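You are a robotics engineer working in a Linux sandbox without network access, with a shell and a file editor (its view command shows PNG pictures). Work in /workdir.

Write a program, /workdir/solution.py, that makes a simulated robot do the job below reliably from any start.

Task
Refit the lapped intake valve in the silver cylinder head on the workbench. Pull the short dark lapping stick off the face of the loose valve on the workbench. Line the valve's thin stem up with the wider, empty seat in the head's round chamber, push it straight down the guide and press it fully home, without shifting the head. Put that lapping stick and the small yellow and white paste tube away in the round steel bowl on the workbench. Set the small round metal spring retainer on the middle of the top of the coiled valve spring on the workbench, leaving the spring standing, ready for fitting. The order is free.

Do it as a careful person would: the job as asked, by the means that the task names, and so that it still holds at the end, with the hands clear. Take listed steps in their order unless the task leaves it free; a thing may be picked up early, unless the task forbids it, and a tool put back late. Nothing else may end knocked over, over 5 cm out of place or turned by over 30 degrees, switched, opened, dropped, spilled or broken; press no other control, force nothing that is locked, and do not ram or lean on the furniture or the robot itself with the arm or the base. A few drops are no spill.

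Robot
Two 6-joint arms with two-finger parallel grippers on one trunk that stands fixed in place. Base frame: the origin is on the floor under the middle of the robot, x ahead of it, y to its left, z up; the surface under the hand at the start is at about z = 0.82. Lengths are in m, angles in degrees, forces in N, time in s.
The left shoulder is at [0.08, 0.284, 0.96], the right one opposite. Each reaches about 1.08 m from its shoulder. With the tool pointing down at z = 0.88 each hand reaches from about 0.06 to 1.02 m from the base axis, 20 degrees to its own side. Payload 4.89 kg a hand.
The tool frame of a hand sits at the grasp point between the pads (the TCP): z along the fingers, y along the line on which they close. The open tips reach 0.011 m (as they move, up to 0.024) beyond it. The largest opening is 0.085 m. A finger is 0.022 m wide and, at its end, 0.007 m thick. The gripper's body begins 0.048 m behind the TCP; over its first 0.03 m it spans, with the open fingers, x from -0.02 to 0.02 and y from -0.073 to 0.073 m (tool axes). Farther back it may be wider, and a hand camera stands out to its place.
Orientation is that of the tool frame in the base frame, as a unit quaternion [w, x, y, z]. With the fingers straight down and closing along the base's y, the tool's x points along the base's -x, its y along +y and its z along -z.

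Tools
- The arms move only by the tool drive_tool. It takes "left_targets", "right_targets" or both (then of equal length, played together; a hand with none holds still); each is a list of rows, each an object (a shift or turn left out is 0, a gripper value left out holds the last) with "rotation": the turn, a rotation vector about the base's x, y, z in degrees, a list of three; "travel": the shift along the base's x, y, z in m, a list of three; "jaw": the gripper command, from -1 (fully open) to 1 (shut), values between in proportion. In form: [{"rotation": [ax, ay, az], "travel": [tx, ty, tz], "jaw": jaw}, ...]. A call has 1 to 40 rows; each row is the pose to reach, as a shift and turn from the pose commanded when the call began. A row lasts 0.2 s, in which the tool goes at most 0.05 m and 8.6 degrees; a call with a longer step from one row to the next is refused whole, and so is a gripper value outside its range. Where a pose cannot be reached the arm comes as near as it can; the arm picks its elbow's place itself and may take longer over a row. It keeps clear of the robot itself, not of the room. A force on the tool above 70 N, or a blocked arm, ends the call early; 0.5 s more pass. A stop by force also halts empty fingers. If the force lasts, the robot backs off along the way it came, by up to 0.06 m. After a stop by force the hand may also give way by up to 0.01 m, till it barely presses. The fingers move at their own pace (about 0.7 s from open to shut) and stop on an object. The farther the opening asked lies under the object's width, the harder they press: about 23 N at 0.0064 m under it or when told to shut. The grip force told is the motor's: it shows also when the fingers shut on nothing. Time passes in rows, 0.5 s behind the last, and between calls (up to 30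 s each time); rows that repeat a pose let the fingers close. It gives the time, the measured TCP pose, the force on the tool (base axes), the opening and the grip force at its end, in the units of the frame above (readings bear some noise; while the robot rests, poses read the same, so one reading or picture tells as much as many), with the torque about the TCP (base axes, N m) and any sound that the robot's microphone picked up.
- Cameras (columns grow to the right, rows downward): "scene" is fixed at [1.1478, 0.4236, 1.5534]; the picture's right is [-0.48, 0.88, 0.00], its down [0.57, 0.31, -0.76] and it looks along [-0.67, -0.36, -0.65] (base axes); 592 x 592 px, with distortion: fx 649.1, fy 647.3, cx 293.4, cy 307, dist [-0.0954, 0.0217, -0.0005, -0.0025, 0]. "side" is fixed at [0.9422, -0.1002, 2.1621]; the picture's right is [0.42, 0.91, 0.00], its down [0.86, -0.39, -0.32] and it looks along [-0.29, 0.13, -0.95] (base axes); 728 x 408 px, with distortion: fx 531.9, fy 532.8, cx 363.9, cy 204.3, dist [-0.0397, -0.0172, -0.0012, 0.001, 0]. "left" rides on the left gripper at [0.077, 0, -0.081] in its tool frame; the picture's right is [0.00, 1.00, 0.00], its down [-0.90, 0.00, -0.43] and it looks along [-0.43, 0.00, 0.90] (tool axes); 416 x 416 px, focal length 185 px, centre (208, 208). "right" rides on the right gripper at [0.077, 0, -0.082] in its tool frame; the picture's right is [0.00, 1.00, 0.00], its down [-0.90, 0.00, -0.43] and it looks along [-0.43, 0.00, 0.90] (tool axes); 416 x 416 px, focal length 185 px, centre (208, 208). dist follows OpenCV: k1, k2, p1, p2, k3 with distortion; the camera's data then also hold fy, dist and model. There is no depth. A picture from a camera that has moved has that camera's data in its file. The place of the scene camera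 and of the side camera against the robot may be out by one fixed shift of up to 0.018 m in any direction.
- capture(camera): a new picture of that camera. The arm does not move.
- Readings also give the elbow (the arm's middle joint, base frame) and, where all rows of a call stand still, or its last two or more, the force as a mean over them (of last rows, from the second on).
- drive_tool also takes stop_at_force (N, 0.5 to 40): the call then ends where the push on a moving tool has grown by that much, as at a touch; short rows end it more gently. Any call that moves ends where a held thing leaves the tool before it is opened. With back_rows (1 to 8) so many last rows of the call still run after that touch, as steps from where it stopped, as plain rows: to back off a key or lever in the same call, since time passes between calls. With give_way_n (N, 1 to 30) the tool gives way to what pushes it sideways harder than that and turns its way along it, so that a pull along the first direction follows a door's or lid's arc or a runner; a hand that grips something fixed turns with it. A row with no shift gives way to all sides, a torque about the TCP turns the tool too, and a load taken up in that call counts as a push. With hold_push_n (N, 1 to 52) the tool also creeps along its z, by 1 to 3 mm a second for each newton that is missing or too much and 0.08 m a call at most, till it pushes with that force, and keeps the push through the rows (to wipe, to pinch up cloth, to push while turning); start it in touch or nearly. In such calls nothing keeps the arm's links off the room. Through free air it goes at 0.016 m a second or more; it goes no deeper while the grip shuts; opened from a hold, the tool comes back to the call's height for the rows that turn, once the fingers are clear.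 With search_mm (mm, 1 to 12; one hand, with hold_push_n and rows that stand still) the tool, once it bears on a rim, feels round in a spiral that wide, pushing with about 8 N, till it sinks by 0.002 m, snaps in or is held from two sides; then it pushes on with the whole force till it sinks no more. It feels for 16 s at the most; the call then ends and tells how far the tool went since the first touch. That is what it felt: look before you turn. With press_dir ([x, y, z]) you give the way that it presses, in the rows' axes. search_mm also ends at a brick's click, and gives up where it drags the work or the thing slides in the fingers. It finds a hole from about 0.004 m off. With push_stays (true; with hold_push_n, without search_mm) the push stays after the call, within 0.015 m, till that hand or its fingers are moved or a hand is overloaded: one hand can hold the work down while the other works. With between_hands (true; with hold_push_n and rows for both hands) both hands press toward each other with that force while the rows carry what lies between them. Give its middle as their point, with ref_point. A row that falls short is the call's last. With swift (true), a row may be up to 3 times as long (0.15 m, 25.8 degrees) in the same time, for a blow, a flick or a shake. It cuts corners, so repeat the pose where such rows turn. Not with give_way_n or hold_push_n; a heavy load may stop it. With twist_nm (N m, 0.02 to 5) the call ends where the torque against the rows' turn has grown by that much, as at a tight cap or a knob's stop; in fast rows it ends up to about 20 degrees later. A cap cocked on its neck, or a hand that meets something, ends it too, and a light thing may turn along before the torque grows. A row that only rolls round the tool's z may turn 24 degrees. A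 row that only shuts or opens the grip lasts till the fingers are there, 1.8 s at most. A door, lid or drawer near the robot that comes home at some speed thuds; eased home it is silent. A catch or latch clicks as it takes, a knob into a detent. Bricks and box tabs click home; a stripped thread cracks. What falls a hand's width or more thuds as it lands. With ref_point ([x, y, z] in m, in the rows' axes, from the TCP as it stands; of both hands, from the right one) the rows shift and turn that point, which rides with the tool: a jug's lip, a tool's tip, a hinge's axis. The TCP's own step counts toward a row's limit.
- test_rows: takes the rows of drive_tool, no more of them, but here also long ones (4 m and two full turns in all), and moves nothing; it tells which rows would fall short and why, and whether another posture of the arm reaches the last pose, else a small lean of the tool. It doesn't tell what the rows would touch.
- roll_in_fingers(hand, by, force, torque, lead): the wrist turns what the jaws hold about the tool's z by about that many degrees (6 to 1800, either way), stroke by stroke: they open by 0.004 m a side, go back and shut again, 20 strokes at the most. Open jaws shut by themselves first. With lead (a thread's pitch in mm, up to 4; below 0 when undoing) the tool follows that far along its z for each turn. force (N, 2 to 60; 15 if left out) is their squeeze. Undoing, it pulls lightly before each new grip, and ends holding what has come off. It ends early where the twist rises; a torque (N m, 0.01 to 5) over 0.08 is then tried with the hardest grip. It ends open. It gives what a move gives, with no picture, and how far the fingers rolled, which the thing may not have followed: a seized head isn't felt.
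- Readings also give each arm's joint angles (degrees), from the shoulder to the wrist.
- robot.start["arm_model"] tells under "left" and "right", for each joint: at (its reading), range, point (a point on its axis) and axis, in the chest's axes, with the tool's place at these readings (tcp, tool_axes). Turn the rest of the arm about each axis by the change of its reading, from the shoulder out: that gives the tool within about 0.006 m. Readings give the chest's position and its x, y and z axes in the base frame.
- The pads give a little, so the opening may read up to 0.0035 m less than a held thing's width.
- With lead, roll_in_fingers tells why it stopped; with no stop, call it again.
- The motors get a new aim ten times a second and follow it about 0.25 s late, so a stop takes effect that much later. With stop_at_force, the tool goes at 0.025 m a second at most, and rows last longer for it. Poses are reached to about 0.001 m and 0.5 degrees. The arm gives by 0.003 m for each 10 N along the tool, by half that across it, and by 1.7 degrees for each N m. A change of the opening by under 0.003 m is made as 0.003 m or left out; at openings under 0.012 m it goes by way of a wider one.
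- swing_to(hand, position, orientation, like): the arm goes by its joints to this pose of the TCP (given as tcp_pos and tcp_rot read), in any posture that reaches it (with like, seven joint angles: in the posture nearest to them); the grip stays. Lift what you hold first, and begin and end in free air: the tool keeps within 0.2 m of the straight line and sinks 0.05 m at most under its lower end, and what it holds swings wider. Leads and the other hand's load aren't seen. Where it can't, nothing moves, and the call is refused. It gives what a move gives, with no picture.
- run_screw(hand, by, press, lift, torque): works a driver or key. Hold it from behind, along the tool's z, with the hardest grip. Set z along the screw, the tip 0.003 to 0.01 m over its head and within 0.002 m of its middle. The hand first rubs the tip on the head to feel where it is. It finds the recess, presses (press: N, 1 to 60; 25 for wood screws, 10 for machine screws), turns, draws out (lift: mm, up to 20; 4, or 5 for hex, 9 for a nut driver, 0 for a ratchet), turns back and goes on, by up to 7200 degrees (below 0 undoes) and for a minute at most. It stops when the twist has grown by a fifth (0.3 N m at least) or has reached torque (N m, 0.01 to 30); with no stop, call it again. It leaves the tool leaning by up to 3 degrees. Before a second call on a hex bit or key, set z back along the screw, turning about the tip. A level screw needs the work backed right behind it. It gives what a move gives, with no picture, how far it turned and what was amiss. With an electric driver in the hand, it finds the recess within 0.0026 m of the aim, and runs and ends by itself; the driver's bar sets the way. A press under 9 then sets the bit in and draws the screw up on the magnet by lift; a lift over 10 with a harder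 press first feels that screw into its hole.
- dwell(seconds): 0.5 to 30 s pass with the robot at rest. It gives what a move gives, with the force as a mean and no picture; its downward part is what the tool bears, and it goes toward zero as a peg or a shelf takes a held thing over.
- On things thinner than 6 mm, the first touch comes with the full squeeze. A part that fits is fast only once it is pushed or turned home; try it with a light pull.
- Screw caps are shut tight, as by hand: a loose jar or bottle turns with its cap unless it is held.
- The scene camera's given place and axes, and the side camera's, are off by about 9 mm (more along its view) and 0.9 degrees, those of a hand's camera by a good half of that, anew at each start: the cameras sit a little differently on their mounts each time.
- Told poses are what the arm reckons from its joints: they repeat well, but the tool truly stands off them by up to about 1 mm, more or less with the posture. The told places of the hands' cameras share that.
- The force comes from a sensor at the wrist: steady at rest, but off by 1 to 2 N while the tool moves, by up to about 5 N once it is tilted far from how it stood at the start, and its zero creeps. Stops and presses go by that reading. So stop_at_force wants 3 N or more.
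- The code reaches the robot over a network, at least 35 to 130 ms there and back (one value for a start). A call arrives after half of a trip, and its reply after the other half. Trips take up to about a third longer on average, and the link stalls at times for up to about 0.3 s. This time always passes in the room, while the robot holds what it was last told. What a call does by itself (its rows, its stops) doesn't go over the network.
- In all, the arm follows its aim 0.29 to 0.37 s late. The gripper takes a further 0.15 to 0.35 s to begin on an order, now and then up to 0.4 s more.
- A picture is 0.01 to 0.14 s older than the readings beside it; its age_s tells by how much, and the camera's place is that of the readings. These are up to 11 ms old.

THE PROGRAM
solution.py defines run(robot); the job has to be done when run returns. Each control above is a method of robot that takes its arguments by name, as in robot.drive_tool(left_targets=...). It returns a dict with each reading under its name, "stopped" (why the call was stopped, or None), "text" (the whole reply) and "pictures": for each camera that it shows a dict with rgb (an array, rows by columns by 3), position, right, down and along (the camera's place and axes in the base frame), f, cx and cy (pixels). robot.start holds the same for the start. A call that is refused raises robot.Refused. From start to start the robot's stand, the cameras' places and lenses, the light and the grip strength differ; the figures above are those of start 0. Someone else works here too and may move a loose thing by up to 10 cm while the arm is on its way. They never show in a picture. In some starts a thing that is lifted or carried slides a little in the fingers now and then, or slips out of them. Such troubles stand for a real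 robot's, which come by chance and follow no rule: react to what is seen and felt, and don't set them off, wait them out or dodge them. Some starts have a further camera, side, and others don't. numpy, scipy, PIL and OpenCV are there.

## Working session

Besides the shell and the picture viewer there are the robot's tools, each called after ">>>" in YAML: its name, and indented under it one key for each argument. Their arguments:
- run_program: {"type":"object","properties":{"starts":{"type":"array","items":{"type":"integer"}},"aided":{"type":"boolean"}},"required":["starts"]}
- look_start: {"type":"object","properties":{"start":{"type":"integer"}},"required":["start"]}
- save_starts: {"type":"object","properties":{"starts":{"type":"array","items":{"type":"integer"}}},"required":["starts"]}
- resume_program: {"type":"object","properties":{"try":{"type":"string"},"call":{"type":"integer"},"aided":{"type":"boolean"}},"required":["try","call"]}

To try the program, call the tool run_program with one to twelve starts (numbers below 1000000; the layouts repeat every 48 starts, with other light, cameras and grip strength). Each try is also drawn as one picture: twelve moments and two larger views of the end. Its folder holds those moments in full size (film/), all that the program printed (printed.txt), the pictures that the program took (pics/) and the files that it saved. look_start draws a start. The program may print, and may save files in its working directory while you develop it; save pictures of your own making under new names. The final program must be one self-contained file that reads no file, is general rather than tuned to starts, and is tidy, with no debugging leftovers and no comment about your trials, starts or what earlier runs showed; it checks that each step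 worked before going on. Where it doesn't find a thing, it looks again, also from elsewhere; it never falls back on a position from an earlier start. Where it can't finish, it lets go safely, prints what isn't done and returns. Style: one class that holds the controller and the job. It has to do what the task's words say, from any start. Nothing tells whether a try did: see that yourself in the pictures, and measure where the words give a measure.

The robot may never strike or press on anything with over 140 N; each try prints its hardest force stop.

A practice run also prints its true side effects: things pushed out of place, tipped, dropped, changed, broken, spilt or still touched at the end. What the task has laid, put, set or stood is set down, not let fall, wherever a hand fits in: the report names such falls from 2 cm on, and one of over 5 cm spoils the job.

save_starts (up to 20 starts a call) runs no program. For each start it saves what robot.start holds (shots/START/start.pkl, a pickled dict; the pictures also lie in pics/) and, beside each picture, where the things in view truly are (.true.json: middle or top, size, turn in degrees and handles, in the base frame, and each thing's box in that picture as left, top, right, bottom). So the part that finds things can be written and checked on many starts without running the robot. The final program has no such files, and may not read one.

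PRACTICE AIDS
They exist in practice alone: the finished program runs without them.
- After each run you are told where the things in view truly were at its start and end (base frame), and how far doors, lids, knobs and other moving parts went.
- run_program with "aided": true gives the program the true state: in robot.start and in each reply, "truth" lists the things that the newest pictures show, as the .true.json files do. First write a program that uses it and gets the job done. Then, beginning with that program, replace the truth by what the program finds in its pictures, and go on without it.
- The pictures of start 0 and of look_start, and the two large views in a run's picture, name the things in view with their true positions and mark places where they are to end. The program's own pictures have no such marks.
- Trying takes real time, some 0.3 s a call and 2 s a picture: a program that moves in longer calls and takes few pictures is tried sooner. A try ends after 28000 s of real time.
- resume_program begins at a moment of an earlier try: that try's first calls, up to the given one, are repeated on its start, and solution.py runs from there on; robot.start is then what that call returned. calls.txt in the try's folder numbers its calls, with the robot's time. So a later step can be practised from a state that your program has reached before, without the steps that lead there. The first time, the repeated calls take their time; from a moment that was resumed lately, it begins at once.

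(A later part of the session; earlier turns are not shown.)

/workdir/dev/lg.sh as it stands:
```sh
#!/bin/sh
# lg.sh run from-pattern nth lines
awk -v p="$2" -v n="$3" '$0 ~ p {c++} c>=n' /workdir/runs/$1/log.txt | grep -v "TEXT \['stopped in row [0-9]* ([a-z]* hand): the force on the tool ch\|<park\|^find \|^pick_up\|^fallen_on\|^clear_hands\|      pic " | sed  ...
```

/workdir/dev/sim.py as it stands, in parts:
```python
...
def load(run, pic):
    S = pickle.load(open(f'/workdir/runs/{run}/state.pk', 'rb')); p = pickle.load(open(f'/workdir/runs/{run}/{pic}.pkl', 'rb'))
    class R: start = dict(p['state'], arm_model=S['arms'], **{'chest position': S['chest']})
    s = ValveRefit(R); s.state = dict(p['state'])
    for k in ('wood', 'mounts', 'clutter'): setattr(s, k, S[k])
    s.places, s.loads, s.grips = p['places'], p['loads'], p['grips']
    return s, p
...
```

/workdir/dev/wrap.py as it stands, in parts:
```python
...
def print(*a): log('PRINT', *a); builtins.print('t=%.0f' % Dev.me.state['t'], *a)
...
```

>>> run_program:
  starts: [37,38,39,40,41,42,43,44,45,46]
  aided: true

```text
start 37: the program ran to its end; ended at 492 s after 240 calls; force stops 0; side effects: none; picture: runs/017_start37/film.png
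truly, at the start (base frame, m): intake valve middle [0.585, 0.05, 0.835], turned -136.0 degrees; lapping stick middle [0.648, 0.026, 0.829], turned -136.0 degrees; steel wash bowl middle [0.83, 0.01, 0.85], turned -90.0 degrees; valve paste tube middle [0.529, -0.27, 0.829], turned 10.0 degrees; spring retainer middle [0.43, 0.19, 0.823], turned -90.0 degrees; valve spring middle [0.55, 0.23, 0.838], turned -90.0 degrees; exhaust valve middle [0.63, -0.133, 0.867], turned 15.0 degrees; cylinder head middle [0.615, -0.119, 0.865], turned 15.0 degrees; tube cap middle [0.499, -0.27, 0.83], turned 10.0 degrees; wire brush middle [0.658, -0.359, 0.828], turned -110.0 degrees; steel valve tray middle [0.75, 0.21, 0.842], turned -84.0 degrees; cotton rag middle [0.578, 0.426, 0.821], its own corners [[0.47, 0.532, 0.822], [0.471, 0.317, 0.822], [0.689, 0.318, 0.821], [0.685, 0.538, 0.822]], 98% lying open
truly, at the end (base frame, m): intake valve middle [0.624, -0.108, 0.867], turned 102.0 degrees; lapping stick middle [0.84, -0.007, 0.831], turned 120.0 degrees; steel wash bowl middle [0.83, 0.008, 0.85], turned -90.0 degrees; valve paste tube middle [0.826, 0.021, 0.833], turned 42.0 degrees; spring retainer middle [0.55, 0.23, 0.859], turned -90.0 degrees; valve spring middle [0.55, 0.23, 0.838], turned -90.0 degrees; bottle cap middle [0.35, -0.75, 1.019], turned -90.0 degrees; labelled petrol bottle middle [0.35, -0.75, 0.921], turned -90.0 degrees; cotton rag middle [0.578, 0.426, 0.821], its own corners [[0.47, 0.532, 0.822], [0.471, 0.317, 0.822], [0.689, 0.318, 0.821], [0.685, 0.538, 0.822]], 98% lying open; paint brush middle [0.55, -0.63, 0.827], turned -70.0 degrees; wire brush middle [0.658, -0.359, 0.828], turned -110.0 degrees
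truly, parts that move: right workbench drawer slides from 0 (shut) to 320 (open) mm: 0 at the start, 0 to 0 on the way, 0 at the end; left workbench drawer slides from 0 (shut) to 320 (open) mm: 0 at the start, 0 to 0 on the way, 0 at the end
t=313 Trouble: the valve slipped out of the left hand.
t=492 All is done.

start 38: the program ran to its end; ended at 450 s after 214 calls; force stops 0; side effects: none; picture: runs/017_start38/film.png
truly, at the start (base frame, m): intake valve middle [0.585, 0.05, 0.835], turned -136.0 degrees; intake valve guide top [0.624, -0.108, 0.834], turned 15.0 degrees; lapping stick middle [0.648, 0.026, 0.829], turned -136.0 degrees; steel wash bowl middle [0.83, 0.01, 0.85], turned -90.0 degrees; valve paste tube middle [0.529, -0.27, 0.829], turned 10.0 degrees; spring retainer middle [0.43, 0.19, 0.823], turned -90.0 degrees; valve spring middle [0.55, 0.23, 0.838], turned -90.0 degrees; exhaust valve middle [0.63, -0.133, 0.867], turned 15.0 degrees; cylinder head middle [0.615, -0.119, 0.865], turned 15.0 degrees; tube cap middle [0.499, -0.27, 0.83], turned 10.0 degrees; wire brush middle [0.658, -0.359, 0.828], turned -110.0 degrees; steel valve tray middle [0.75, 0.21, 0.842], turned -84.0 degrees; cotton rag middle [0.578, 0.426, 0.821], its own corners [[0.47, 0.532, 0.822], [0.471, 0.317, 0.822], [0.689, 0.318, 0.821], [0.685, 0.538, 0.822]], 98% lying open; oil can middle [0.87, -0.4, 0.913], turned 70.0 degrees
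truly, at the end (base frame, m): intake valve middle [0.624, -0.108, 0.867], turned -12.0 degrees; lapping stick middle [0.839, -0.007, 0.832], turned 120.0 degrees; steel wash bowl middle [0.831, 0.008, 0.85], turned -90.0 degrees; valve paste tube middle [0.826, 0.022, 0.833], turned 39.0 degrees; spring retainer middle [0.551, 0.231, 0.859], turned -89.0 degrees; valve spring middle [0.55, 0.23, 0.838], turned -90.0 degrees; bottle cap middle [0.35, -0.75, 1.019], turned -90.0 degrees; labelled petrol bottle middle [0.35, -0.75, 0.921], turned -90.0 degrees; cotton rag middle [0.578, 0.426, 0.821], its own corners [[0.47, 0.532, 0.822], [0.471, 0.317, 0.822], [0.689, 0.318, 0.821], [0.685, 0.538, 0.822]], 98% lying open; paint brush middle [0.55, -0.63, 0.827], turned -70.0 degrees; wire brush middle [0.658, -0.359, 0.828], turned -110.0 degrees
truly, parts that move: right workbench drawer slides from 0 (shut) to 320 (open) mm: 0 at the start, 0 to 0 on the way, 0 at the end; left workbench drawer slides from 0 (shut) to 320 (open) mm: 0 at the start, 0 to 0 on the way, 0 at the end
t=450 All is done.

start 39: the program ran to its end; ended at 564 s after 280 calls; force stops 0; side effects: none; picture: runs/017_start39/film.png
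truly, at the start (base frame, m): intake valve middle [0.585, 0.05, 0.835], turned -136.0 degrees; intake valve guide top [0.624, -0.108, 0.834], turned 15.0 degrees; lapping stick middle [0.648, 0.026, 0.829], turned -136.0 degrees; steel wash bowl middle [0.83, 0.01, 0.85], turned -90.0 degrees; valve paste tube middle [0.529, -0.27, 0.829], turned 10.0 degrees; spring retainer middle [0.43, 0.19, 0.823], turned -90.0 degrees; valve spring middle [0.55, 0.23, 0.838], turned -90.0 degrees; exhaust valve middle [0.63, -0.133, 0.867], turned 15.0 degrees; cylinder head middle [0.615, -0.119, 0.865], turned 15.0 degrees; steel valve tray middle [0.75, 0.21, 0.842], turned -84.0 degrees; tube cap middle [0.499, -0.27, 0.83], turned 10.0 degrees; cotton rag middle [0.578, 0.426, 0.821], its own corners [[0.47, 0.532, 0.822], [0.471, 0.317, 0.822], [0.689, 0.318, 0.821], [0.685, 0.538, 0.822]], 98% lying open; wire brush middle [0.658, -0.359, 0.828], turned -110.0 degrees
truly, at the end (base frame, m): intake valve middle [0.624, -0.108, 0.867], turned 79.0 degrees; lapping stick middle [0.839, -0.008, 0.831], turned 121.0 degrees; steel wash bowl middle [0.829, 0.008, 0.85], turned -89.0 degrees; valve paste tube middle [0.82, 0.019, 0.833], turned -137.0 degrees; spring retainer middle [0.55, 0.229, 0.859], turned -90.0 degrees; valve spring middle [0.55, 0.23, 0.838], turned -90.0 degrees; bottle cap middle [0.35, -0.75, 1.019], turned -90.0 degrees; labelled petrol bottle middle [0.35, -0.75, 0.921], turned -90.0 degrees; cotton rag middle [0.578, 0.426, 0.821], its own corners [[0.47, 0.532, 0.822], [0.471, 0.317, 0.822], [0.689, 0.318, 0.821], [0.685, 0.538, 0.822]], 98% lying open; paint brush middle [0.55, -0.63, 0.827], turned -70.0 degrees; wire brush middle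 [0.658, -0.359, 0.828], turned -110.0 degrees
truly, parts that move: right workbench drawer slides from 0 (shut) to 320 (open) mm: 0 at the start, 0 to 0 on the way, 0 at the end; left workbench drawer slides from 0 (shut) to 320 (open) mm: 0 at the start, 0 to 0 on the way, 0 at the end
t=215 Trouble: the tube slipped out of the right hand.
t=396 Trouble: the valve slipped out of the right hand.
t=564 All is done.

start 40: the program ran to its end; ended at 443 s after 213 calls; force stops 0; side effects: none; picture: runs/017_start40/film.png
truly, at the start (base frame, m): intake valve middle [0.585, 0.05, 0.835], turned -136.0 degrees; intake valve guide top [0.624, -0.108, 0.834], turned 15.0 degrees; lapping stick middle [0.648, 0.026, 0.829], turned -136.0 degrees; steel wash bowl middle [0.83, 0.01, 0.85], turned -90.0 degrees; valve paste tube middle [0.529, -0.27, 0.829], turned 10.0 degrees; spring retainer middle [0.43, 0.19, 0.823], turned -90.0 degrees; valve spring middle [0.55, 0.23, 0.838], turned -90.0 degrees; exhaust valve middle [0.63, -0.133, 0.867], turned 15.0 degrees; cylinder head middle [0.615, -0.119, 0.865], turned 15.0 degrees; wire brush middle [0.658, -0.359, 0.828], turned -110.0 degrees; tube cap middle [0.499, -0.27, 0.83], turned 10.0 degrees; oil can middle [0.87, -0.4, 0.913], turned 70.0 degrees; steel valve tray middle [0.75, 0.21, 0.842], turned -84.0 degrees; cotton rag middle [0.578, 0.426, 0.821], its own corners [[0.47, 0.532, 0.822], [0.471, 0.317, 0.822], [0.689, 0.318, 0.821], [0.685, 0.538, 0.822]], 98% lying open
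truly, at the end (base frame, m): intake valve middle [0.624, -0.108, 0.867], turned -12.0 degrees; lapping stick middle [0.842, -0.01, 0.832], turned 119.0 degrees; steel wash bowl middle [0.831, 0.009, 0.85], turned -90.0 degrees; valve paste tube middle [0.83, 0.021, 0.833], turned 38.0 degrees; spring retainer middle [0.55, 0.229, 0.859], turned -90.0 degrees; valve spring middle [0.55, 0.23, 0.838], turned -90.0 degrees; bottle cap middle [0.35, -0.75, 1.019], turned -90.0 degrees; labelled petrol bottle middle [0.35, -0.75, 0.921], turned -90.0 degrees; cotton rag middle [0.578, 0.426, 0.821], its own corners [[0.47, 0.532, 0.822], [0.471, 0.317, 0.822], [0.689, 0.318, 0.821], [0.685, 0.538, 0.822]], 98% lying open; paint brush middle [0.55, -0.63, 0.827], turned -70.0 degrees; wire brush middle [0.658, -0.359, 0.828], turned -110.0 degrees
truly, parts that move: right workbench drawer slides from 0 (shut) to 320 (open) mm: 0 at the start, 0 to 0 on the way, 0 at the end; left workbench drawer slides from 0 (shut) to 320 (open) mm: 0 at the start, 0 to 0 on the way, 0 at the end
t=443 All is done.

start 41: the program ran to its end; ended at 455 s after 223 calls; force stops 0; side effects: none; picture: runs/017_start41/film.png
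truly, at the start (base frame, m): intake valve middle [0.585, 0.05, 0.835], turned -136.0 degrees; intake valve guide top [0.624, -0.108, 0.834], turned 15.0 degrees; lapping stick middle [0.648, 0.026, 0.829], turned -136.0 degrees; steel wash bowl middle [0.83, 0.01, 0.85], turned -90.0 degrees; valve paste tube middle [0.529, -0.27, 0.829], turned 10.0 degrees; spring retainer middle [0.43, 0.19, 0.823], turned -90.0 degrees; valve spring middle [0.55, 0.23, 0.838], turned -90.0 degrees; cotton rag middle [0.578, 0.426, 0.821], its own corners [[0.47, 0.533, 0.822], [0.471, 0.317, 0.822], [0.689, 0.318, 0.821], [0.685, 0.538, 0.822]], 98% lying open; steel valve tray middle [0.75, 0.21, 0.842], turned -84.0 degrees; exhaust valve middle [0.63, -0.133, 0.867], turned 15.0 degrees; cylinder head middle [0.615, -0.119, 0.865], turned 15.0 degrees; torch middle [0.88, 0.42, 0.842], turned -75.0 degrees; tube cap middle [0.499, -0.27, 0.83], turned 10.0 degrees
truly, at the end (base frame, m): intake valve middle [0.624, -0.108, 0.867], turned -11.0 degrees; intake valve guide top [0.624, -0.108, 0.834], turned 15.0 degrees; lapping stick middle [0.841, -0.009, 0.832], turned 120.0 degrees; steel wash bowl middle [0.83, 0.009, 0.85], turned -90.0 degrees; valve paste tube middle [0.826, 0.021, 0.833], turned 39.0 degrees; spring retainer middle [0.561, 0.153, 0.859], turned -90.0 degrees; valve spring middle [0.561, 0.153, 0.838], turned -101.0 degrees; labelled petrol bottle middle [0.35, -0.75, 0.921], turned -90.0 degrees; cotton rag middle [0.578, 0.426, 0.821], its own corners [[0.47, 0.533, 0.822], [0.471, 0.317, 0.822], [0.689, 0.318, 0.821], [0.685, 0.538, 0.822]], 98% lying open; paint brush middle [0.55, -0.63, 0.827], turned -70.0 degrees; wire brush middle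 [0.658, -0.359, 0.828], turned -110.0 degrees
truly, parts that move: left workbench drawer slides from 0 (shut) to 320 (open) mm: 0 at the start, 0 to 0 on the way, 0 at the end
t=455 All is done.

start 42: the program ran to its end; ended at 798 s after 454 calls; force stops 0; side effects: none; picture: runs/017_start42/film.png
truly, at the start (base frame, m): intake valve middle [0.585, 0.05, 0.835], turned -136.0 degrees; intake valve guide top [0.624, -0.108, 0.834], turned 15.0 degrees; lapping stick middle [0.648, 0.026, 0.829], turned -136.0 degrees; steel wash bowl middle [0.83, 0.01, 0.85], turned -90.0 degrees; valve paste tube middle [0.529, -0.27, 0.829], turned 10.0 degrees; spring retainer middle [0.43, 0.19, 0.823], turned -90.0 degrees; valve spring middle [0.55, 0.23, 0.838], turned -90.0 degrees; exhaust valve middle [0.63, -0.133, 0.867], turned 15.0 degrees; cylinder head middle [0.615, -0.119, 0.865], turned 15.0 degrees; tube cap middle [0.499, -0.27, 0.83], turned 10.0 degrees; cotton rag middle [0.578, 0.426, 0.821], its own corners [[0.47, 0.533, 0.822], [0.471, 0.317, 0.822], [0.689, 0.318, 0.821], [0.685, 0.538, 0.822]], 98% lying open; steel valve tray middle [0.75, 0.21, 0.842], turned -84.0 degrees; wire brush middle [0.658, -0.359, 0.828], turned -110.0 degrees
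truly, at the end (base frame, m): intake valve middle [0.623, -0.108, 0.867], turned -3.0 degrees; lapping stick middle [0.842, -0.009, 0.832], turned 119.0 degrees; steel wash bowl middle [0.83, 0.009, 0.85], turned -90.0 degrees; valve paste tube middle [0.83, 0.022, 0.833], turned 39.0 degrees; spring retainer middle [0.55, 0.23, 0.859], turned -91.0 degrees; valve spring middle [0.55, 0.23, 0.838], turned -90.0 degrees; bottle cap middle [0.35, -0.75, 1.019], turned -90.0 degrees; labelled petrol bottle middle [0.35, -0.75, 0.921], turned -90.0 degrees; cotton rag middle [0.578, 0.426, 0.821], its own corners [[0.47, 0.533, 0.822], [0.471, 0.317, 0.822], [0.689, 0.318, 0.821], [0.685, 0.538, 0.822]], 98% lying open; paint brush middle [0.55, -0.63, 0.827], turned -70.0 degrees; wire brush middle [0.658, -0.359, 0.828], turned -110.0 degrees
truly, parts that move: left workbench drawer slides from 0 (shut) to 320 (open) mm: 0 at the start, 0 to 0 on the way, 0 at the end
t=205 Trouble: the tube slipped out of the right hand.
t=246 Trouble: the tube slipped out of the right hand.
t=498 Trouble: the stem does not go down the guide.
t=525 Trouble: the valve slipped out of the right hand.
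t=680 Trouble: the stem does not go down the guide.
t=798 All is done.

start 43: the program ran to its end; ended at 447 s after 212 calls; force stops 0; side effects: none; picture: runs/017_start43/film.png
truly, at the start (base frame, m): intake valve middle [0.585, 0.05, 0.835], turned -136.0 degrees; intake valve guide top [0.624, -0.108, 0.834], turned 15.0 degrees; lapping stick middle [0.648, 0.026, 0.829], turned -136.0 degrees; steel wash bowl middle [0.83, 0.01, 0.85], turned -90.0 degrees; valve paste tube middle [0.529, -0.27, 0.829], turned 10.0 degrees; spring retainer middle [0.43, 0.19, 0.823], turned -90.0 degrees; valve spring middle [0.55, 0.23, 0.838], turned -90.0 degrees; exhaust valve middle [0.63, -0.133, 0.867], turned 15.0 degrees; cylinder head middle [0.615, -0.119, 0.865], turned 15.0 degrees; tube cap middle [0.499, -0.27, 0.83], turned 10.0 degrees; cotton rag middle [0.578, 0.426, 0.821], its own corners [[0.47, 0.533, 0.822], [0.471, 0.317, 0.822], [0.689, 0.318, 0.821], [0.685, 0.538, 0.822]], 98% lying open; steel valve tray middle [0.75, 0.21, 0.842], turned -84.0 degrees; wire brush middle [0.658, -0.359, 0.828], turned -110.0 degrees
truly, at the end (base frame, m): intake valve middle [0.624, -0.108, 0.867], turned -15.0 degrees; intake valve guide top [0.624, -0.108, 0.834], turned 15.0 degrees; lapping stick middle [0.842, -0.009, 0.832], turned 120.0 degrees; steel wash bowl middle [0.831, 0.008, 0.85], turned -90.0 degrees; valve paste tube middle [0.825, 0.021, 0.833], turned 42.0 degrees; spring retainer middle [0.55, 0.23, 0.859], turned -90.0 degrees; valve spring middle [0.55, 0.23, 0.838], turned -90.0 degrees; bottle cap middle [0.35, -0.75, 1.019], turned -90.0 degrees; labelled petrol bottle middle [0.35, -0.75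, 0.921], turned -90.0 degrees; cotton rag middle [0.578, 0.426, 0.821], its own corners [[0.47, 0.533, 0.822], [0.471, 0.317, 0.822], [0.689, 0.318, 0.821], [0.685, 0.538, 0.822]], 98% lying open; paint brush middle [0.55, -0.63, 0.827], turned -70.0 degrees; wire brush middle [0.658, -0.359, 0.828], turned -110.0 degrees
truly, parts that move: right workbench drawer slides from 0 (shut) to 320 (open) mm: 0 at the start, 0 to 0 on the way, 0 at the end; left workbench drawer slides from 0 (shut) to 320 (open) mm: 0 at the start, 0 to 0 on the way, 0 at the end
t=447 All is done.

start 44: the program ran to its end; ended at 448 s after 213 calls; force stops 0; side effects: none; picture: runs/017_start44/film.png
truly, at the start (base frame, m): intake valve middle [0.585, 0.05, 0.835], turned -136.0 degrees; intake valve guide top [0.624, -0.108, 0.834], turned 15.0 degrees; lapping stick middle [0.648, 0.026, 0.829], turned -136.0 degrees; steel wash bowl middle [0.83, 0.01, 0.85], turned -90.0 degrees; valve paste tube middle [0.529, -0.27, 0.829], turned 10.0 degrees; spring retainer middle [0.43, 0.19, 0.823], turned -90.0 degrees; valve spring middle [0.55, 0.23, 0.838], turned -90.0 degrees; exhaust valve middle [0.63, -0.133, 0.867], turned 15.0 degrees; cylinder head middle [0.615, -0.119, 0.865], turned 15.0 degrees; tube cap middle [0.499, -0.27, 0.83], turned 10.0 degrees; wire brush middle [0.658, -0.359, 0.828], turned -110.0 degrees; oil can middle [0.87, -0.4, 0.913], turned 70.0 degrees; cotton rag middle [0.578, 0.426, 0.821], its own corners [[0.47, 0.532, 0.822], [0.471, 0.317, 0.822], [0.689, 0.318, 0.821], [0.685, 0.538, 0.822]], 98% lying open; steel valve tray middle [0.75, 0.21, 0.842], turned -84.0 degrees
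truly, at the end (base frame, m): intake valve middle [0.624, -0.108, 0.868], turned -8.0 degrees; lapping stick middle [0.842, -0.012, 0.831], turned 120.0 degrees; steel wash bowl middle [0.831, 0.007, 0.85], turned -90.0 degrees; valve paste tube middle [0.825, 0.02, 0.833], turned 42.0 degrees; spring retainer middle [0.55, 0.23, 0.859], turned -90.0 degrees; valve spring middle [0.55, 0.23, 0.838], turned -90.0 degrees; bottle cap middle [0.35, -0.75, 1.019], turned -90.0 degrees; labelled petrol bottle middle [0.35, -0.75, 0.921], turned -90.0 degrees; cotton rag middle [0.578, 0.426, 0.821], its own corners [[0.47, 0.532, 0.822], [0.471, 0.317, 0.822], [0.689, 0.318, 0.821], [0.685, 0.538, 0.822]], 98% lying open; paint brush middle [0.55, -0.63, 0.827], turned -70.0 degrees; wire brush middle [0.658, -0.359, 0.828], turned -110.0 degrees
truly, parts that move: left workbench drawer slides from 0 (shut) to 320 (open) mm: 0 at the start, 0 to 0 on the way, 0 at the end; right workbench drawer slides from 0 (shut) to 320 (open) mm: 0 at the start, 0 to 0 on the way, 0 at the end
t=448 All is done.

start 45: the program ran to its end; ended at 451 s after 214 calls; force stops 0; side effects: none; picture: runs/017_start45/film.png
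truly, at the start (base frame, m): intake valve middle [0.585, 0.05, 0.835], turned -136.0 degrees; intake valve guide top [0.624, -0.108, 0.834], turned 15.0 degrees; lapping stick middle [0.648, 0.026, 0.829], turned -136.0 degrees; steel wash bowl middle [0.83, 0.01, 0.85], turned -90.0 degrees; valve paste tube middle [0.529, -0.27, 0.829], turned 10.0 degrees; spring retainer middle [0.43, 0.19, 0.823], turned -90.0 degrees; valve spring middle [0.55, 0.23, 0.838], turned -90.0 degrees; exhaust valve middle [0.63, -0.133, 0.867], turned 15.0 degrees; cylinder head middle [0.615, -0.119, 0.865], turned 15.0 degrees; tube cap middle [0.499, -0.27, 0.83], turned 10.0 degrees; wire brush middle [0.658, -0.359, 0.828], turned -110.0 degrees; steel valve tray middle [0.75, 0.21, 0.842], turned -84.0 degrees; cotton rag middle [0.578, 0.426, 0.821], its own corners [[0.47, 0.532, 0.822], [0.471, 0.317, 0.822], [0.689, 0.318, 0.821], [0.685, 0.538, 0.822]], 98% lying open
truly, at the end (base frame, m): intake valve middle [0.624, -0.108, 0.867], turned -15.0 degrees; intake valve guide top [0.624, -0.108, 0.834], turned 15.0 degrees; lapping stick middle [0.843, -0.009, 0.832], turned 119.0 degrees; steel wash bowl middle [0.83, 0.01, 0.85], turned -90.0 degrees; valve paste tube middle [0.827, 0.021, 0.833], turned 41.0 degrees; spring retainer middle [0.55, 0.23, 0.859], turned -90.0 degrees; valve spring middle [0.55, 0.23, 0.838], turned -90.0 degrees; bottle cap middle [0.35, -0.75, 1.019], turned -90.0 degrees; labelled petrol bottle middle [0.35, -0.75, 0.921], turned -90.0 degrees; paint brush middle [0.55, -0.63, 0.827], turned -70.0 degrees; cotton rag middle [0.578, 0.426, 0.821], its own corners [[0.47, 0.532, 0.822], [0.471, 0.317, 0.822], [0.689, 0.318,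 0.821], [0.685, 0.538, 0.822]], 98% lying open; wire brush middle [0.658, -0.359, 0.828], turned -110.0 degrees
truly, parts that move: left workbench drawer slides from 0 (shut) to 320 (open) mm: 0 at the start, 0 to 0 on the way, 0 at the end
t=450 All is done.

start 46: the program ran to its end; ended at 447 s after 214 calls; force stops 0; side effects: none; picture: runs/017_start46/film.png
truly, at the start (base frame, m): intake valve middle [0.585, 0.05, 0.835], turned -136.0 degrees; intake valve guide top [0.624, -0.108, 0.834], turned 15.0 degrees; lapping stick middle [0.648, 0.026, 0.829], turned -136.0 degrees; steel wash bowl middle [0.83, 0.01, 0.85], turned -90.0 degrees; valve paste tube middle [0.529, -0.27, 0.829], turned 10.0 degrees; spring retainer middle [0.43, 0.19, 0.823], turned -90.0 degrees; valve spring middle [0.55, 0.23, 0.838], turned -90.0 degrees; exhaust valve middle [0.63, -0.133, 0.867], turned 15.0 degrees; cylinder head middle [0.615, -0.119, 0.865], turned 15.0 degrees; tube cap middle [0.499, -0.27, 0.83], turned 10.0 degrees; wire brush middle [0.658, -0.359, 0.828], turned -110.0 degrees; cotton rag middle [0.578, 0.426, 0.821], its own corners [[0.47, 0.532, 0.822], [0.471, 0.317, 0.822], [0.689, 0.318, 0.821], [0.685, 0.538, 0.822]], 98% lying open; oil can middle [0.87, -0.4, 0.913], turned 70.0 degrees; steel valve tray middle [0.75, 0.21, 0.842], turned -84.0 degrees
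truly, at the end (base frame, m): intake valve middle [0.624, -0.108, 0.867], turned -10.0 degrees; intake valve guide top [0.624, -0.108, 0.834], turned 15.0 degrees; lapping stick middle [0.842, -0.01, 0.832], turned 120.0 degrees; steel wash bowl middle [0.83, 0.009, 0.85], turned -90.0 degrees; valve paste tube middle [0.826, 0.02, 0.833], turned 40.0 degrees; spring retainer middle [0.55, 0.231, 0.859], turned -90.0 degrees; valve spring middle [0.55, 0.23, 0.838], turned -90.0 degrees; bottle cap middle [0.35, -0.75, 1.019], turned -90.0 degrees; labelled petrol bottle middle [0.35, -0.75, 0.921], turned -90.0 degrees; cotton rag middle [0.578, 0.426, 0.821], its own corners [[0.47, 0.532, 0.822], [0.471, 0.317, 0.822], [0.689, 0.318, 0.821], [0.685, 0.538, 0.822]], 98% lying open; paint brush middle [0.55, -0.63, 0.827], turned -70.0 degrees; wire brush middle [0.658, -0.359, 0.828], turned -110.0 degrees
truly, parts that move: right workbench drawer slides from 0 (shut) to 320 (open) mm: 0 at the start, 0 to 0 on the way, 0 at the end; left workbench drawer slides from 0 (shut) to 320 (open) mm: 0 at the start, 0 to 0 on the way, 0 at the end
t=447 All is done.
```

```bash
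cd /workdir; for s in 44 43 45; do echo == $s; dev/lg.sh 017_start$s '^press_home' 1 12; done; echo; dev/lg.sh 017_start42 '^hand_over' 1 75
```

```text
== 44
press_home
 #174 t=388 R [ 623. -108.7 963.6] yaw -0 lean 1 F [-0.9, -0.3, -0.6] w 34.0 travel<press_home
 #175 t=390 R [ 623.5 -107.6 962.7] yaw 15 lean 0 F [-0.1, -0.7, -0.5] w 0.0 travel<press_home
 #176 t=390 R [ 622.8 -106.8 955.1] yaw 15 lean 0 F [-0.9, -0.4, 0.1] w 0.0 travel<press_home
 #177 jaws right 0.0 -> 0.0 F [-0.6, -0.5, 0.3]
 #178 t=396 R [ 623.8 -107.8 925. ] yaw 15 lean 0 F [-0.6, 0.1, 1.3] w 0.0 TOUCH press_home<g
 #179 t=398 R [ 623.2 -107. 959.4] yaw 15 lean 0 F [-0.7, -0.6, -0.3] w 0.0 rise<press_home
 -> True
seated
 #180 t=399 R [ 623.2 -107.1 964. ] yaw 15 lean 0 F [-0.2, -0.3, -1.1] w 0.0 travel<look_down
 #181 t=400 R [ 700.9 -107.4 1010.1] yaw -0 lean 0 F [-1.0, -0.5, -0.3] w 0.0 travel<look_down
 MOVED intake valve [0.624, -0.108, 0.959] -> [0.624, -0.108, 0.868] -8.0 0
== 43
press_home
 #173 t=388 R [ 625.6 -108.4 963. ] yaw 0 lean 1 F [0.4, 0.3, -1.1] w 34.0 travel<press_home
 #174 t=389 R [ 624.5 -108.4 963.4] yaw 15 lean 0 F [0.5, 0.6, -0.9] w 0.0 travel<press_home
 #175 t=390 R [ 624.8 -107.1 954.7] yaw 15 lean 0 F [0.5, 1.0, -0.8] w 0.0 travel<press_home
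 #176 jaws right 0.0 -> 0.0 F [0.6, 1.0, -0.6]
 #177 t=396 R [ 624.1 -107.7 925. ] yaw 15 lean 0 F [1.3, 0.7, -0.2] w 0.0 TOUCH press_home<g
 #178 t=397 R [ 624.3 -108.8 959.7] yaw 15 lean 0 F [0.9, 0.1, -0.9] w 0.0 rise<press_home
 -> True
seated
 #179 t=398 R [ 624.2 -108.6 964.1] yaw 15 lean 0 F [0.4, 0.2, -1.0] w 0.0 travel<look_down
 #180 t=399 R [ 700.9 -107.8 1008.9] yaw 0 lean 0 F [0.3, 0.7, -1.1] w 0.0 travel<look_down
 MOVED intake valve [0.624, -0.108, 0.958] -> [0.624, -0.108, 0.867] -15.0 0
== 45
press_home
 #174 t=390 R [ 623.8 -108.2 963.2] yaw 0 lean 1 F [0.6, 0.0, -0.9] w 34.4 travel<press_home
 #175 t=391 R [ 623.6 -108.2 963. ] yaw 15 lean 0 F [1.0, -0.5, -0.6] w 0.0 travel<press_home
 #176 t=392 R [ 623.7 -108.6 954.9] yaw 15 lean 0 F [0.8, -0.4, -0.5] w 0.0 travel<press_home
 #177 jaws right 0.0 -> 0.0 F [1.0, -0.3, -0.5]
 #178 t=398 R [ 623.9 -107.9 925.5] yaw 15 lean 0 F [0.2, -0.1, 1.1] w 0.0 TOUCH press_home<g
 #179 t=400 R [ 623.8 -107.9 960.4] yaw 15 lean 0 F [0.5, -0.6, -0.7] w 0.0 rise<press_home
 -> True
seated
 #180 t=400 R [ 624.1 -107.9 963.6] yaw 15 lean 0 F [0.5, 0.0, -1.1] w 0.0 travel<look_down
 #181 t=402 R [ 700.4 -108.4 1009.8] yaw 0 lean 0 F [0.4, -0.4, -0.7] w 0.0 travel<look_down
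 MOVED intake valve [0.624, -0.108, 0.957] -> [0.624, -0.108, 0.867] -15.0 0

hand_over
meeting
 at [500. 100. 853.] yaw 170
 #171 t=368 L [474.1 115. 884.3] yaw -10 lean 45 F [0.2, -1.4, -1.8] w 4.7 travel<hand_over
 #172 t=371 L [505.8 127.9 884.1] yaw -100 lean 45 F [-0.1, -2.0, -1.6] w 4.7 travel<hand_over
 #173 t=373 L [505.3 129.1 868.4] yaw -100 lean 45 F [0.2, -1.5, -1.2] w 4.7 travel<hand_over
 MOVED intake valve [0.467, 0.107, 0.853] -> [0.504, 0.124, 0.854] -113.0 45
 #176 t=378 R [482.3 2.6 977.2] yaw -40 lean 45 F [1.1, -2.2, -2.1] w 40.3 travel<approach
 #177 t=379 R [493.8 58.4 920.1] yaw -40 lean 45 F [1.3, -2.3, -1.8] w 40.3 approach<hand_over
 #180 t=383 R [492.4 59. 919.5] yaw -100 lean 45 F [1.4, -1.9, -2.6] w 40.3 hand_over<g
 fit valve_in_left_hand 0.70 d [-1.5 0. -1.1] rot [-0. -2.2 0.3]
 #183 t=387 R [497.2 86.4 891.2] yaw -100 lean 47 F [1.6, -2.1, -3.0] w 40.3 hand_over<g
 #184 jaws right 0.0 -> 24.5 F [2.1, -2.3, -2.8]
 #185 jaws left 30.0 -> 29.9 F [0.2, -1.3, -1.3]
 #186 t=391 L [509.6 156.8 896.6] yaw -100 lean 45 F [0.2, -1.6, -1.6] w 29.9 back_off<hand_over
measure_stem
 #187 t=392 R [497.5 86.3 890.8] yaw -100 lean 47 F [1.7, -1.7, -3.0] w 24.5 measure_stem<g
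 fit measure_stem 0.92 d [0.1 1.1 0. ] rot [-0. -0. -0.7]
 #191 t=403 R [497.7 86.6 890.9] yaw -160 lean 47 F [1.4, -1.6, -2.5] w 24.5 measure_stem<g
 fit measure_stem 0.90 d [ 0.2 0.3 -0. ] rot [ 0. -0. 0.9]
 #195 t=412 R [497.4 86.3 890.9] yaw -9 lean 47 F [1.2, -1.6, -3.0] w 24.5 measure_stem<g
 fit measure_stem 0.91 d [-0.3 2.1 0. ] rot [ 0. 0. -2.6]
 #198 t=415 L [515.6 192.5 932. ] yaw -100 lean 45 F [-0.2, -1.6, -1.8] w 29.9 back_off<measure_stem
 face [ 0.7 0.2 17.9] tip [-1.7 -0.1 85.8]
insert
 #200 t=421 R [ 497.5 86.2 1010.8] yaw -9 lean 47 F [1.6, -1.9, -2.9] w 24.5 travel<insert
 #201 t=426 R [ 625.1 -108.3 1011. ] yaw -0 lean 2 F [-0.4, 0.7, -0.6] w 24.5 travel<insert
 MOVED intake valve [0.504, 0.124, 0.855] -> [0.623, -0.11, 0.957] -11.0 4
 fit <genexpr> 0.73 d [-0.3 -0.3 0. ] rot [ 0. 0. -0.3]
 #204 t=429 R [ 625.3 -107.6 967.8] yaw -0 lean 2 F [-0.9, 0.2, 0.5] w 24.5 feel_for_guide<insert
 #205 t=431 R [ 625.5 -107.4 965.9] yaw -0 lean 2 F [-0.4, 0.2, 0.4] w 24.5 TOUCH feel_for_guide<insert
 #206 t=432 R [ 625.4 -107.4 968.8] yaw -0 lean 2 F [-0.9, -0.2, 0.5] w 24.5 rise<feel_for_guide
 #207 t=432 R [ 625. -108.7 967.7] yaw -0 lean 2 F [-0.7, 0.0, 0.4] w 24.5 feel_for_guide<insert
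 #208 t=434 R [ 624.5 -108.7 966. ] yaw 0 lean 2 F [-0.9, 0.2, 0.7] w 24.5 TOUCH feel_for_guide<insert
 #209 t=435 R [ 624.7 -108.7 968.9] yaw 0 lean 2 F [-0.5, -0.3, -0.2] w 24.5 rise<feel_for_guide
 #210 t=436 R [ 625.7 -108.3 967.9] yaw -0 lean 2 F [-0.8, -0.1, -0.3] w 24.5 feel_for_guide<insert
 #211 t=438 R [ 625.8 -108.3 965.9] yaw -0 lean 2 F [-0.2, 0.1, 0.6] w 24.5 TOUCH feel_for_guide<insert
 #212 t=438 R [ 625.7 -108.4 968.9] yaw -0 lean 2 F [-0.6, -0.3, -0.9] w 24.5 rise<feel_for_guide
 #213 t=439 R [ 624.6 -107.7 967.6] yaw -0 lean 2 F [-0.6, -0.4, -0.5] w 24.5 feel_for_guide<insert
 #214 t=441 R [ 624.5 -107.6 965.9] yaw -0 lean 2 F [-0.6, 0.2, -0.1] w 24.5 TOUCH feel_for_guide<insert
 #215 t=442 R [ 624.2 -107.8 969.1] yaw -0 lean 2 F [-0.6, 0.2, -0.3] w 24.5 rise<feel_for_guide
 #216 t=443 R [ 626.7 -107.8 967.9] yaw 0 lean 2 F [-0.7, -0.4, 0.2] w 24.5 feel_for_guide<insert
 #217 t=444 R [ 626.8 -108. 965.8] yaw 0 lean 2 F [-0.9, 0.0, 0.5] w 24.5 TOUCH feel_for_guide<insert
 #218 t=445 R [ 626.8 -107.8 968.7] yaw 0 lean 2 F [-0.8, -0.2, -1.0] w 24.5 rise<feel_for_guide
 #219 t=446 R [ 624.9 -109.7 967.4] yaw -0 lean 2 F [-0.9, 0.5, -0.1] w 24.5 feel_for_guide<insert
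 #220 t=448 R [ 625.2 -109.6 966. ] yaw -0 lean 2 F [-0.6, -0.6, 1.0] w 24.5 TOUCH feel_for_guide<insert
 #221 t=448 R [ 624.9 -109.4 969.2] yaw -0 lean 2 F [-0.4, -0.2, -0.8] w 24.5 rise<feel_for_guide
 #222 t=449 R [ 625. -106.1 967.9] yaw -0 lean 2 F [-0.5, -0.7, 0.2] w 24.5 feel_for_guide<insert
 #223 t=451 R [ 625.2 -106. 966. ] yaw -0 lean 2 F [-0.3, 0.0, 0.8] w 24.5 TOUCH feel_for_guide<insert
 #224 t=452 R [ 625. -106.3 968.6] yaw -0 lean 2 F [-0.3, -0.5, 0.2] w 24.5 rise<feel_for_guide
 #225 t=453 R [ 623.4 -107.9 967.7] yaw -0 lean 2 F [-0.5, 0.3, 0.0] w 24.5 feel_for_guide<insert
 #226 t=454 R [ 623.4 -107.8 965.9] yaw -0 lean 2 F [-0.6, 0.0, 1.0] w 24.5 TOUCH feel_for_guide<insert
 #227 t=455 R [ 623.4 -107.8 968.8] yaw -0 lean 2 F [0.0, -0.4, 0.1] w 24.5 rise<feel_for_guide
 #228 t=456 R [ 623. -109.9 967.9] yaw -0 lean 2 F [-0.7, -0.1, 0.3] w 24.5 feel_for_guide<insert
 #229 t=458 R [ 623.9 -109.7 965.9] yaw -0 lean 2 F [-0.8, 0.6, 0.5] w 24.5 TOUCH feel_for_guide<insert
 #230 t=459 R [ 624.1 -109.8 968.9] yaw 0 lean 2 F [-0.2, 0.5, -0.2] w 24.5 rise<feel_for_guide
 #231 t=460 R [ 626. -110. 967.8] yaw -0 lean 2 F [-0.1, 0.2, -0.3] w 24.5 feel_for_guide<insert
 #232 t=461 R [ 626.3 -110.1 965.8] yaw -0 lean 2 F [-1.0, 0.0, -0.1] w 24.5 TOUCH feel_for_guide<insert
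 #233 t=462 R [ 626.5 -109.7 968.9] yaw -0 lean 2 F [-0.6, -0.1, -0.5] w 24.5 rise<feel_for_guide
 #234 t=463 R [ 626.6 -106.7 967.6] yaw -0 lean 2 F [-0.7, -0.1, -0.5] w 24.5 feel_for_guide<insert
 #235 t=465 R [ 626.7 -106.4 965.7] yaw -0 lean 2 F [-0.8, -0.1, -0.2] w 24.5 TOUCH feel_for_guide<insert
 #236 t=466 R [ 626.8 -106.5 968.8] yaw -0 lean 2 F [-0.7, -0.2, -0.4] w 24.5 rise<feel_for_guide
 #237 t=466 R [ 624.7 -106.1 968. ] yaw -0 lean 2 F [-0.2, -0.1, 0.1] w 24.5 feel_for_guide<insert
 #238 t=468 R [ 624.1 -106.2 965.8] yaw -0 lean 2 F [-0.7, -0.2, 0.7] w 24.5 TOUCH feel_for_guide<insert
 #239 t=469 R [ 624.2 -106.2 968.7] yaw -0 lean 2 F [-0.5, -0.8, 0.1] w 24.5 rise<feel_for_guide
 #240 t=470 R [ 626.9 -108.3 967.6] yaw 0 lean 2 F [-1.1, -0.1, -0.1] w 24.5 feel_for_guide<insert
 #241 t=472 R [ 627.4 -108.9 965.7] yaw 0 lean 2 F [-0.9, 0.3, 0.5] w 24.5 TOUCH feel_for_guide<insert
 #242 t=473 R [ 627.1 -108.8 968.9] yaw 0 lean 2 F [-0.7, 0.2, -0.3] w 24.5 rise<feel_for_guide
 #243 t=474 R [ 622.8 -109.1 967.3] yaw -0 lean 2 F [0.1, 0.4, -0.4] w 24.5 feel_for_guide<insert
 #244 t=475 R [ 622.7 -108.7 965.8] yaw -0 lean 2 F [-0.3, 0.2, 0.3] w 24.5 TOUCH feel_for_guide<insert
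 #245 t=476 R [ 622.7 -108.6 968.8] yaw -0 lean 2 F [-0.7, -0.1, -0.4] w 24.5 rise<feel_for_guide
 #246 t=477 R [ 624.9 -110.6 967.4] yaw -0 lean 2 F [-0.7, -0.1, -0.1] w 24.5 feel_for_guide<insert
 #247 t=479 R [ 624.8 -110.8 965.8] yaw -0 lean 2 F [-0.9, -0.1, 0.7] w 24.5 TOUCH feel_for_guide<insert
 #248 t=480 R [ 624.6 -110.8 968.9] yaw -0 lean 2 F [-1.2, 0.1, -0.5] w 24.5 rise<feel_for_guide
 #249 t=480 R [ 625. -108.2 967.5] yaw -0 lean 2 F [-1.1, -0.3, -0.3] w 24.5 feel_for_guide<insert
```

```bash
cd /workdir && for s in 44 43 45 46 37; do echo == $s; awk '/^insert/{c++} c>=1' runs/017_start$s/log.txt | grep -v "<park" | grep -A1 "TOUCH\|jaws" | grep -v "^--" | sed 's/ e \[[^]]*\]//; s/  */ /g' | cut -c1-170 | head -12;  awk '/^insert/{c++} c>=1' runs/017_start$s/log.txt | grep TEXT | cut -c1-150 | head -5; done; python3 - <<'E'
import pickle,glob
for s in (44,43):
    f=sorted(glob.glob(f'runs/017_start{s}/0*.pkl'))[-1]
    T=pickle.load(open(f,'rb'))['truth']
    print(T['intake valve']); print(T['exhaust valve'])
E
```

```text
== 44
 #170 t=384 R [ 623.1 -108.5 933.7] yaw -0 lean 1 F [0.6, -0.5, 1.2] w 24.4 TOUCH insert<g
 #171 t=385 R [ 623.1 -108.5 934.5] yaw -0 lean 1 F [-0.2, -0.8, 0.0] w 24.4 rise<insert
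 #172 jaws right 34.4 -> 34.0 F [-0.3, -0.2, 0.1]
 #173 t=387 R [ 622.9 -108.7 954.4] yaw -0 lean 1 F [0.2, -0.3, -0.9] w 34.0 rise<insert
 #177 jaws right 0.0 -> 0.0 F [-0.6, -0.5, 0.3]
 TEXT ['stopped in row 22 (right hand): the force on the tool changed by as much as was asked; the commanded pose now ']
 #178 t=396 R [ 623.8 -107.8 925. ] yaw 15 lean 0 F [-0.6, 0.1, 1.3] w 0.0 TOUCH press_home<g
 #179 t=398 R [ 623.2 -107. 959.4] yaw 15 lean 0 F [-0.7, -0.6, -0.3] w 0.0 rise<press_home
 #199 jaws left 0.0 -> 12.9 F [0.5, 0.3, 2.2]
 #200 t=428 L [429.5 190.3 897.5] yaw -0 lean 0 F [1.1, 0.1, -0.4] w 12.9 travel<set_retainer
 #206 t=437 L [550.1 230.4 883.4] yaw -0 lean 0 F [1.1, -0.7, -0.1] w 12.9 TOUCH set_down<g
 #207 jaws left 18.9 -> 18.8 F [1.4, -0.8, -0.1]
      TEXT ['stopped in row 14 (right hand): the force on the tool changed by as much as was asked; the commanded pose now ']
      TEXT ['stopped in row 22 (right hand): the force on the tool changed by as much as was asked; the commanded pose now ']
      TEXT ['stopped in row 11 (left hand): the force on the tool changed by as much as was asked; the commanded pose now l']
== 43
 #169 t=383 R [ 625.5 -108.7 933.4] yaw 0 lean 1 F [0.5, -0.8, 0.0] w 24.4 TOUCH insert<g
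 #170 t=384 R [ 625.6 -108.4 934.1] yaw 0 lean 1 F [0.8, -2.3, -1.3] w 24.4 rise<insert
 #171 jaws right 34.4 -> 34.0 F [0.4, -0.1, -0.7]
 #172 t=387 R [ 625.7 -108.4 954.3] yaw 0 lean 1 F [0.8, 0.2, -1.2] w 34.0 rise<insert
 #176 jaws right 0.0 -> 0.0 F [0.6, 1.0, -0.6]
 TEXT ['stopped in row 22 (right hand): the force on the tool changed by as much as was asked; the commanded pose now ']
 #177 t=396 R [ 624.1 -107.7 925. ] yaw 15 lean 0 F [1.3, 0.7, -0.2] w 0.0 TOUCH press_home<g
 #178 t=397 R [ 624.3 -108.8 959.7] yaw 15 lean 0 F [0.9, 0.1, -0.9] w 0.0 rise<press_home
 #198 jaws left 0.0 -> 12.8 F [-0.2, 0.0, 2.7]
 #199 t=427 L [431.1 190. 897.5] yaw -0 lean 0 F [0.5, 0.2, -0.3] w 12.8 travel<set_retainer
 #205 t=437 L [550.7 230.3 884.1] yaw -0 lean 0 F [0.4, 0.1, 0.6] w 12.8 TOUCH set_down<g
 #206 jaws left 18.8 -> 19.2 F [0.3, 0.1, -0.1]
      TEXT ['stopped in row 14 (right hand): the force on the tool changed by as much as was asked; the commanded pose now ']
      TEXT ['stopped in row 22 (right hand): the force on the tool changed by as much as was asked; the commanded pose now ']
      TEXT ['stopped in row 12 (left hand): the force on the tool changed by as much as was asked; the commanded pose now l']
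== 45
 #170 t=386 R [ 624.1 -108.1 934.8] yaw 0 lean 1 F [1.0, 0.3, 0.3] w 24.4 TOUCH insert<g
 #171 t=386 R [ 624. -108.2 935.7] yaw 0 lean 1 F [1.3, 0.2, -0.5] w 24.4 rise<insert
 #172 jaws right 34.4 -> 34.0 F [1.1, 0.2, -0.3]
 #173 t=389 R [ 623.8 -108.2 955.8] yaw 0 lean 1 F [0.7, 0.1, -1.0] w 34.4 rise<insert
 #177 jaws right 0.0 -> 0.0 F [1.0, -0.3, -0.5]
 TEXT ['stopped in row 22 (right hand): the force on the tool changed by as much as was asked; the commanded pose now ']
 #178 t=398 R [ 623.9 -107.9 925.5] yaw 15 lean 0 F [0.2, -0.1, 1.1] w 0.0 TOUCH press_home<g
 #179 t=400 R [ 623.8 -107.9 960.4] yaw 15 lean 0 F [0.5, -0.6, -0.7] w 0.0 rise<press_home
 #200 jaws left 0.0 -> 12.8 F [-1.5, 0.1, 3.3]
 #201 t=430 L [430.3 189.9 897.6] yaw 0 lean 0 F [-1.0, -0.3, -0.3] w 12.8 travel<set_retainer
 #207 t=440 L [550. 229.8 883.6] yaw -0 lean 0 F [-0.1, 0.3, 0.9] w 12.8 TOUCH set_down<g
 #208 jaws left 18.8 -> 19.2 F [-0.2, 0.0, 0.5]
      TEXT ['stopped in row 13 (right hand): the force on the tool changed by as much as was asked; the commanded pose now ']
      TEXT ['stopped in row 22 (right hand): the force on the tool changed by as much as was asked; the commanded pose now ']
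      TEXT ['stopped in row 11 (left hand): the force on the tool changed by as much as was asked; the commanded pose now l']
== 46
 #170 t=383 R [ 624.4 -108. 933.9] yaw 0 lean 1 F [-0.1, -0.4, 1.3] w 24.4 TOUCH insert<g
 #171 t=384 R [ 624.2 -108.1 934.7] yaw 0 lean 2 F [0.1, 0.2, -0.1] w 24.4 rise<insert
 #172 jaws right 34.4 -> 34.4 F [0.0, 0.0, 0.0]
 #173 t=386 R [ 624.5 -108.2 954.2] yaw 0 lean 1 F [0.0, -0.2, -0.2] w 34.4 rise<insert
 #177 jaws right 0.0 -> 0.0 F [0.1, 0.0, 0.3]
 TEXT ['stopped in row 21 (right hand): the force on the tool changed by as much as was asked; the commanded pose now ']
 #178 t=395 R [ 623.7 -107.8 924.9] yaw 15 lean 0 F [-0.9, 0.2, 2.0] w 0.0 TOUCH press_home<g
 #179 t=396 R [ 624.2 -108. 959.6] yaw 15 lean 0 F [0.1, -0.3, 0.1] w 0.0 rise<press_home
 #200 jaws left 0.0 -> 12.8 F [-0.2, -0.4, 4.4]
 #201 t=427 L [430. 190.4 897.3] yaw 0 lean 0 F [0.6, -1.3, 0.3] w 12.8 travel<set_retainer
 #207 t=437 L [550.5 230.1 883.9] yaw -0 lean 0 F [0.9, -1.2, 1.2] w 12.8 TOUCH set_down<g
 #208 jaws left 18.8 -> 19.2 F [0.4, -0.6, 0.7]
      TEXT ['stopped in row 14 (right hand): the force on the tool changed by as much as was asked; the commanded pose now ']
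      TEXT ['stopped in row 21 (right hand): the force on the tool changed by as much as was asked; the commanded pose now ']
      TEXT ['stopped in row 10 (left hand): the force on the tool changed by as much as was asked; the commanded pose now l']
== 37
 #197 t=428 R [ 624.9 -107.7 934.4] yaw -0 lean 2 F [-0.7, 0.3, 1.4] w 24.4 TOUCH insert<g
 #198 t=429 R [ 624.7 -107.7 935.3] yaw -0 lean 2 F [-0.4, 0.5, 0.4] w 24.4 rise<insert
 #199 jaws right 34.4 -> 34.4 F [-0.5, 0.5, 0.6]
 #200 t=431 R [ 624.7 -107.7 955. ] yaw -0 lean 2 F [-0.7, 0.3, 0.3] w 34.4 rise<insert
 #204 jaws right 0.0 -> 0.0 F [-0.5, 0.1, 0.5]
 TEXT ['stopped in row 22 (right hand): the force on the tool changed by as much as was asked; the commanded pose now ']
 #205 t=440 R [ 623.5 -108. 925.2] yaw 15 lean 0 F [-1.1, 0.2, 1.9] w 0.0 TOUCH press_home<g
 #206 t=442 R [ 623.8 -107.9 959.7] yaw 15 lean 0 F [-0.7, 0.0, 0.1] w 0.0 rise<press_home
 #226 jaws left 0.0 -> 12.8 F [-0.3, -0.4, 3.1]
 #227 t=472 L [429. 189.1 897. ] yaw -0 lean 0 F [0.6, -0.2, -0.2] w 12.8 travel<set_retainer
 #233 t=482 L [549. 229.8 883.5] yaw -0 lean 0 F [0.4, -0.3, 0.5] w 12.8 TOUCH set_down<g
 #234 jaws left 18.8 -> 19.2 F [0.6, -0.4, 0.3]
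      TEXT ['stopped in row 14 (right hand): the force on the tool changed by as much as was asked; the commanded pose now ']
      TEXT ['stopped in row 22 (right hand): the force on the tool changed by as much as was asked; the commanded pose now ']
      TEXT ['stopped in row 11 (left hand): the force on the tool changed by as much as was asked; the commanded pose now l']
{'name': 'intake valve', 'centre': [0.624, -0.108, 0.868], 'size': [0.025, 0.025, 0.068], 'yaw': -8.0, 'tilt': 0, 'foot_top_z': [0.833, 0.902]}
{'name': 'exhaust valve', 'centre': [0.63, -0.133, 0.867], 'size': [0.021, 0.021, 0.068], 'yaw': 15.0, 'tilt': 0, 'foot_top_z': [0.833, 0.901]}
{'name': 'intake valve', 'centre': [0.624, -0.108, 0.867], 'size': [0.025, 0.025, 0.068], 'yaw': -15.0, 'tilt': 0, 'foot_top_z': [0.833, 0.902]}
{'name': 'exhaust valve', 'centre': [0.63, -0.133, 0.867], 'size': [0.021, 0.021, 0.068], 'yaw': 15.0, 'tilt': 0, 'foot_top_z': [0.833, 0.901]}
```

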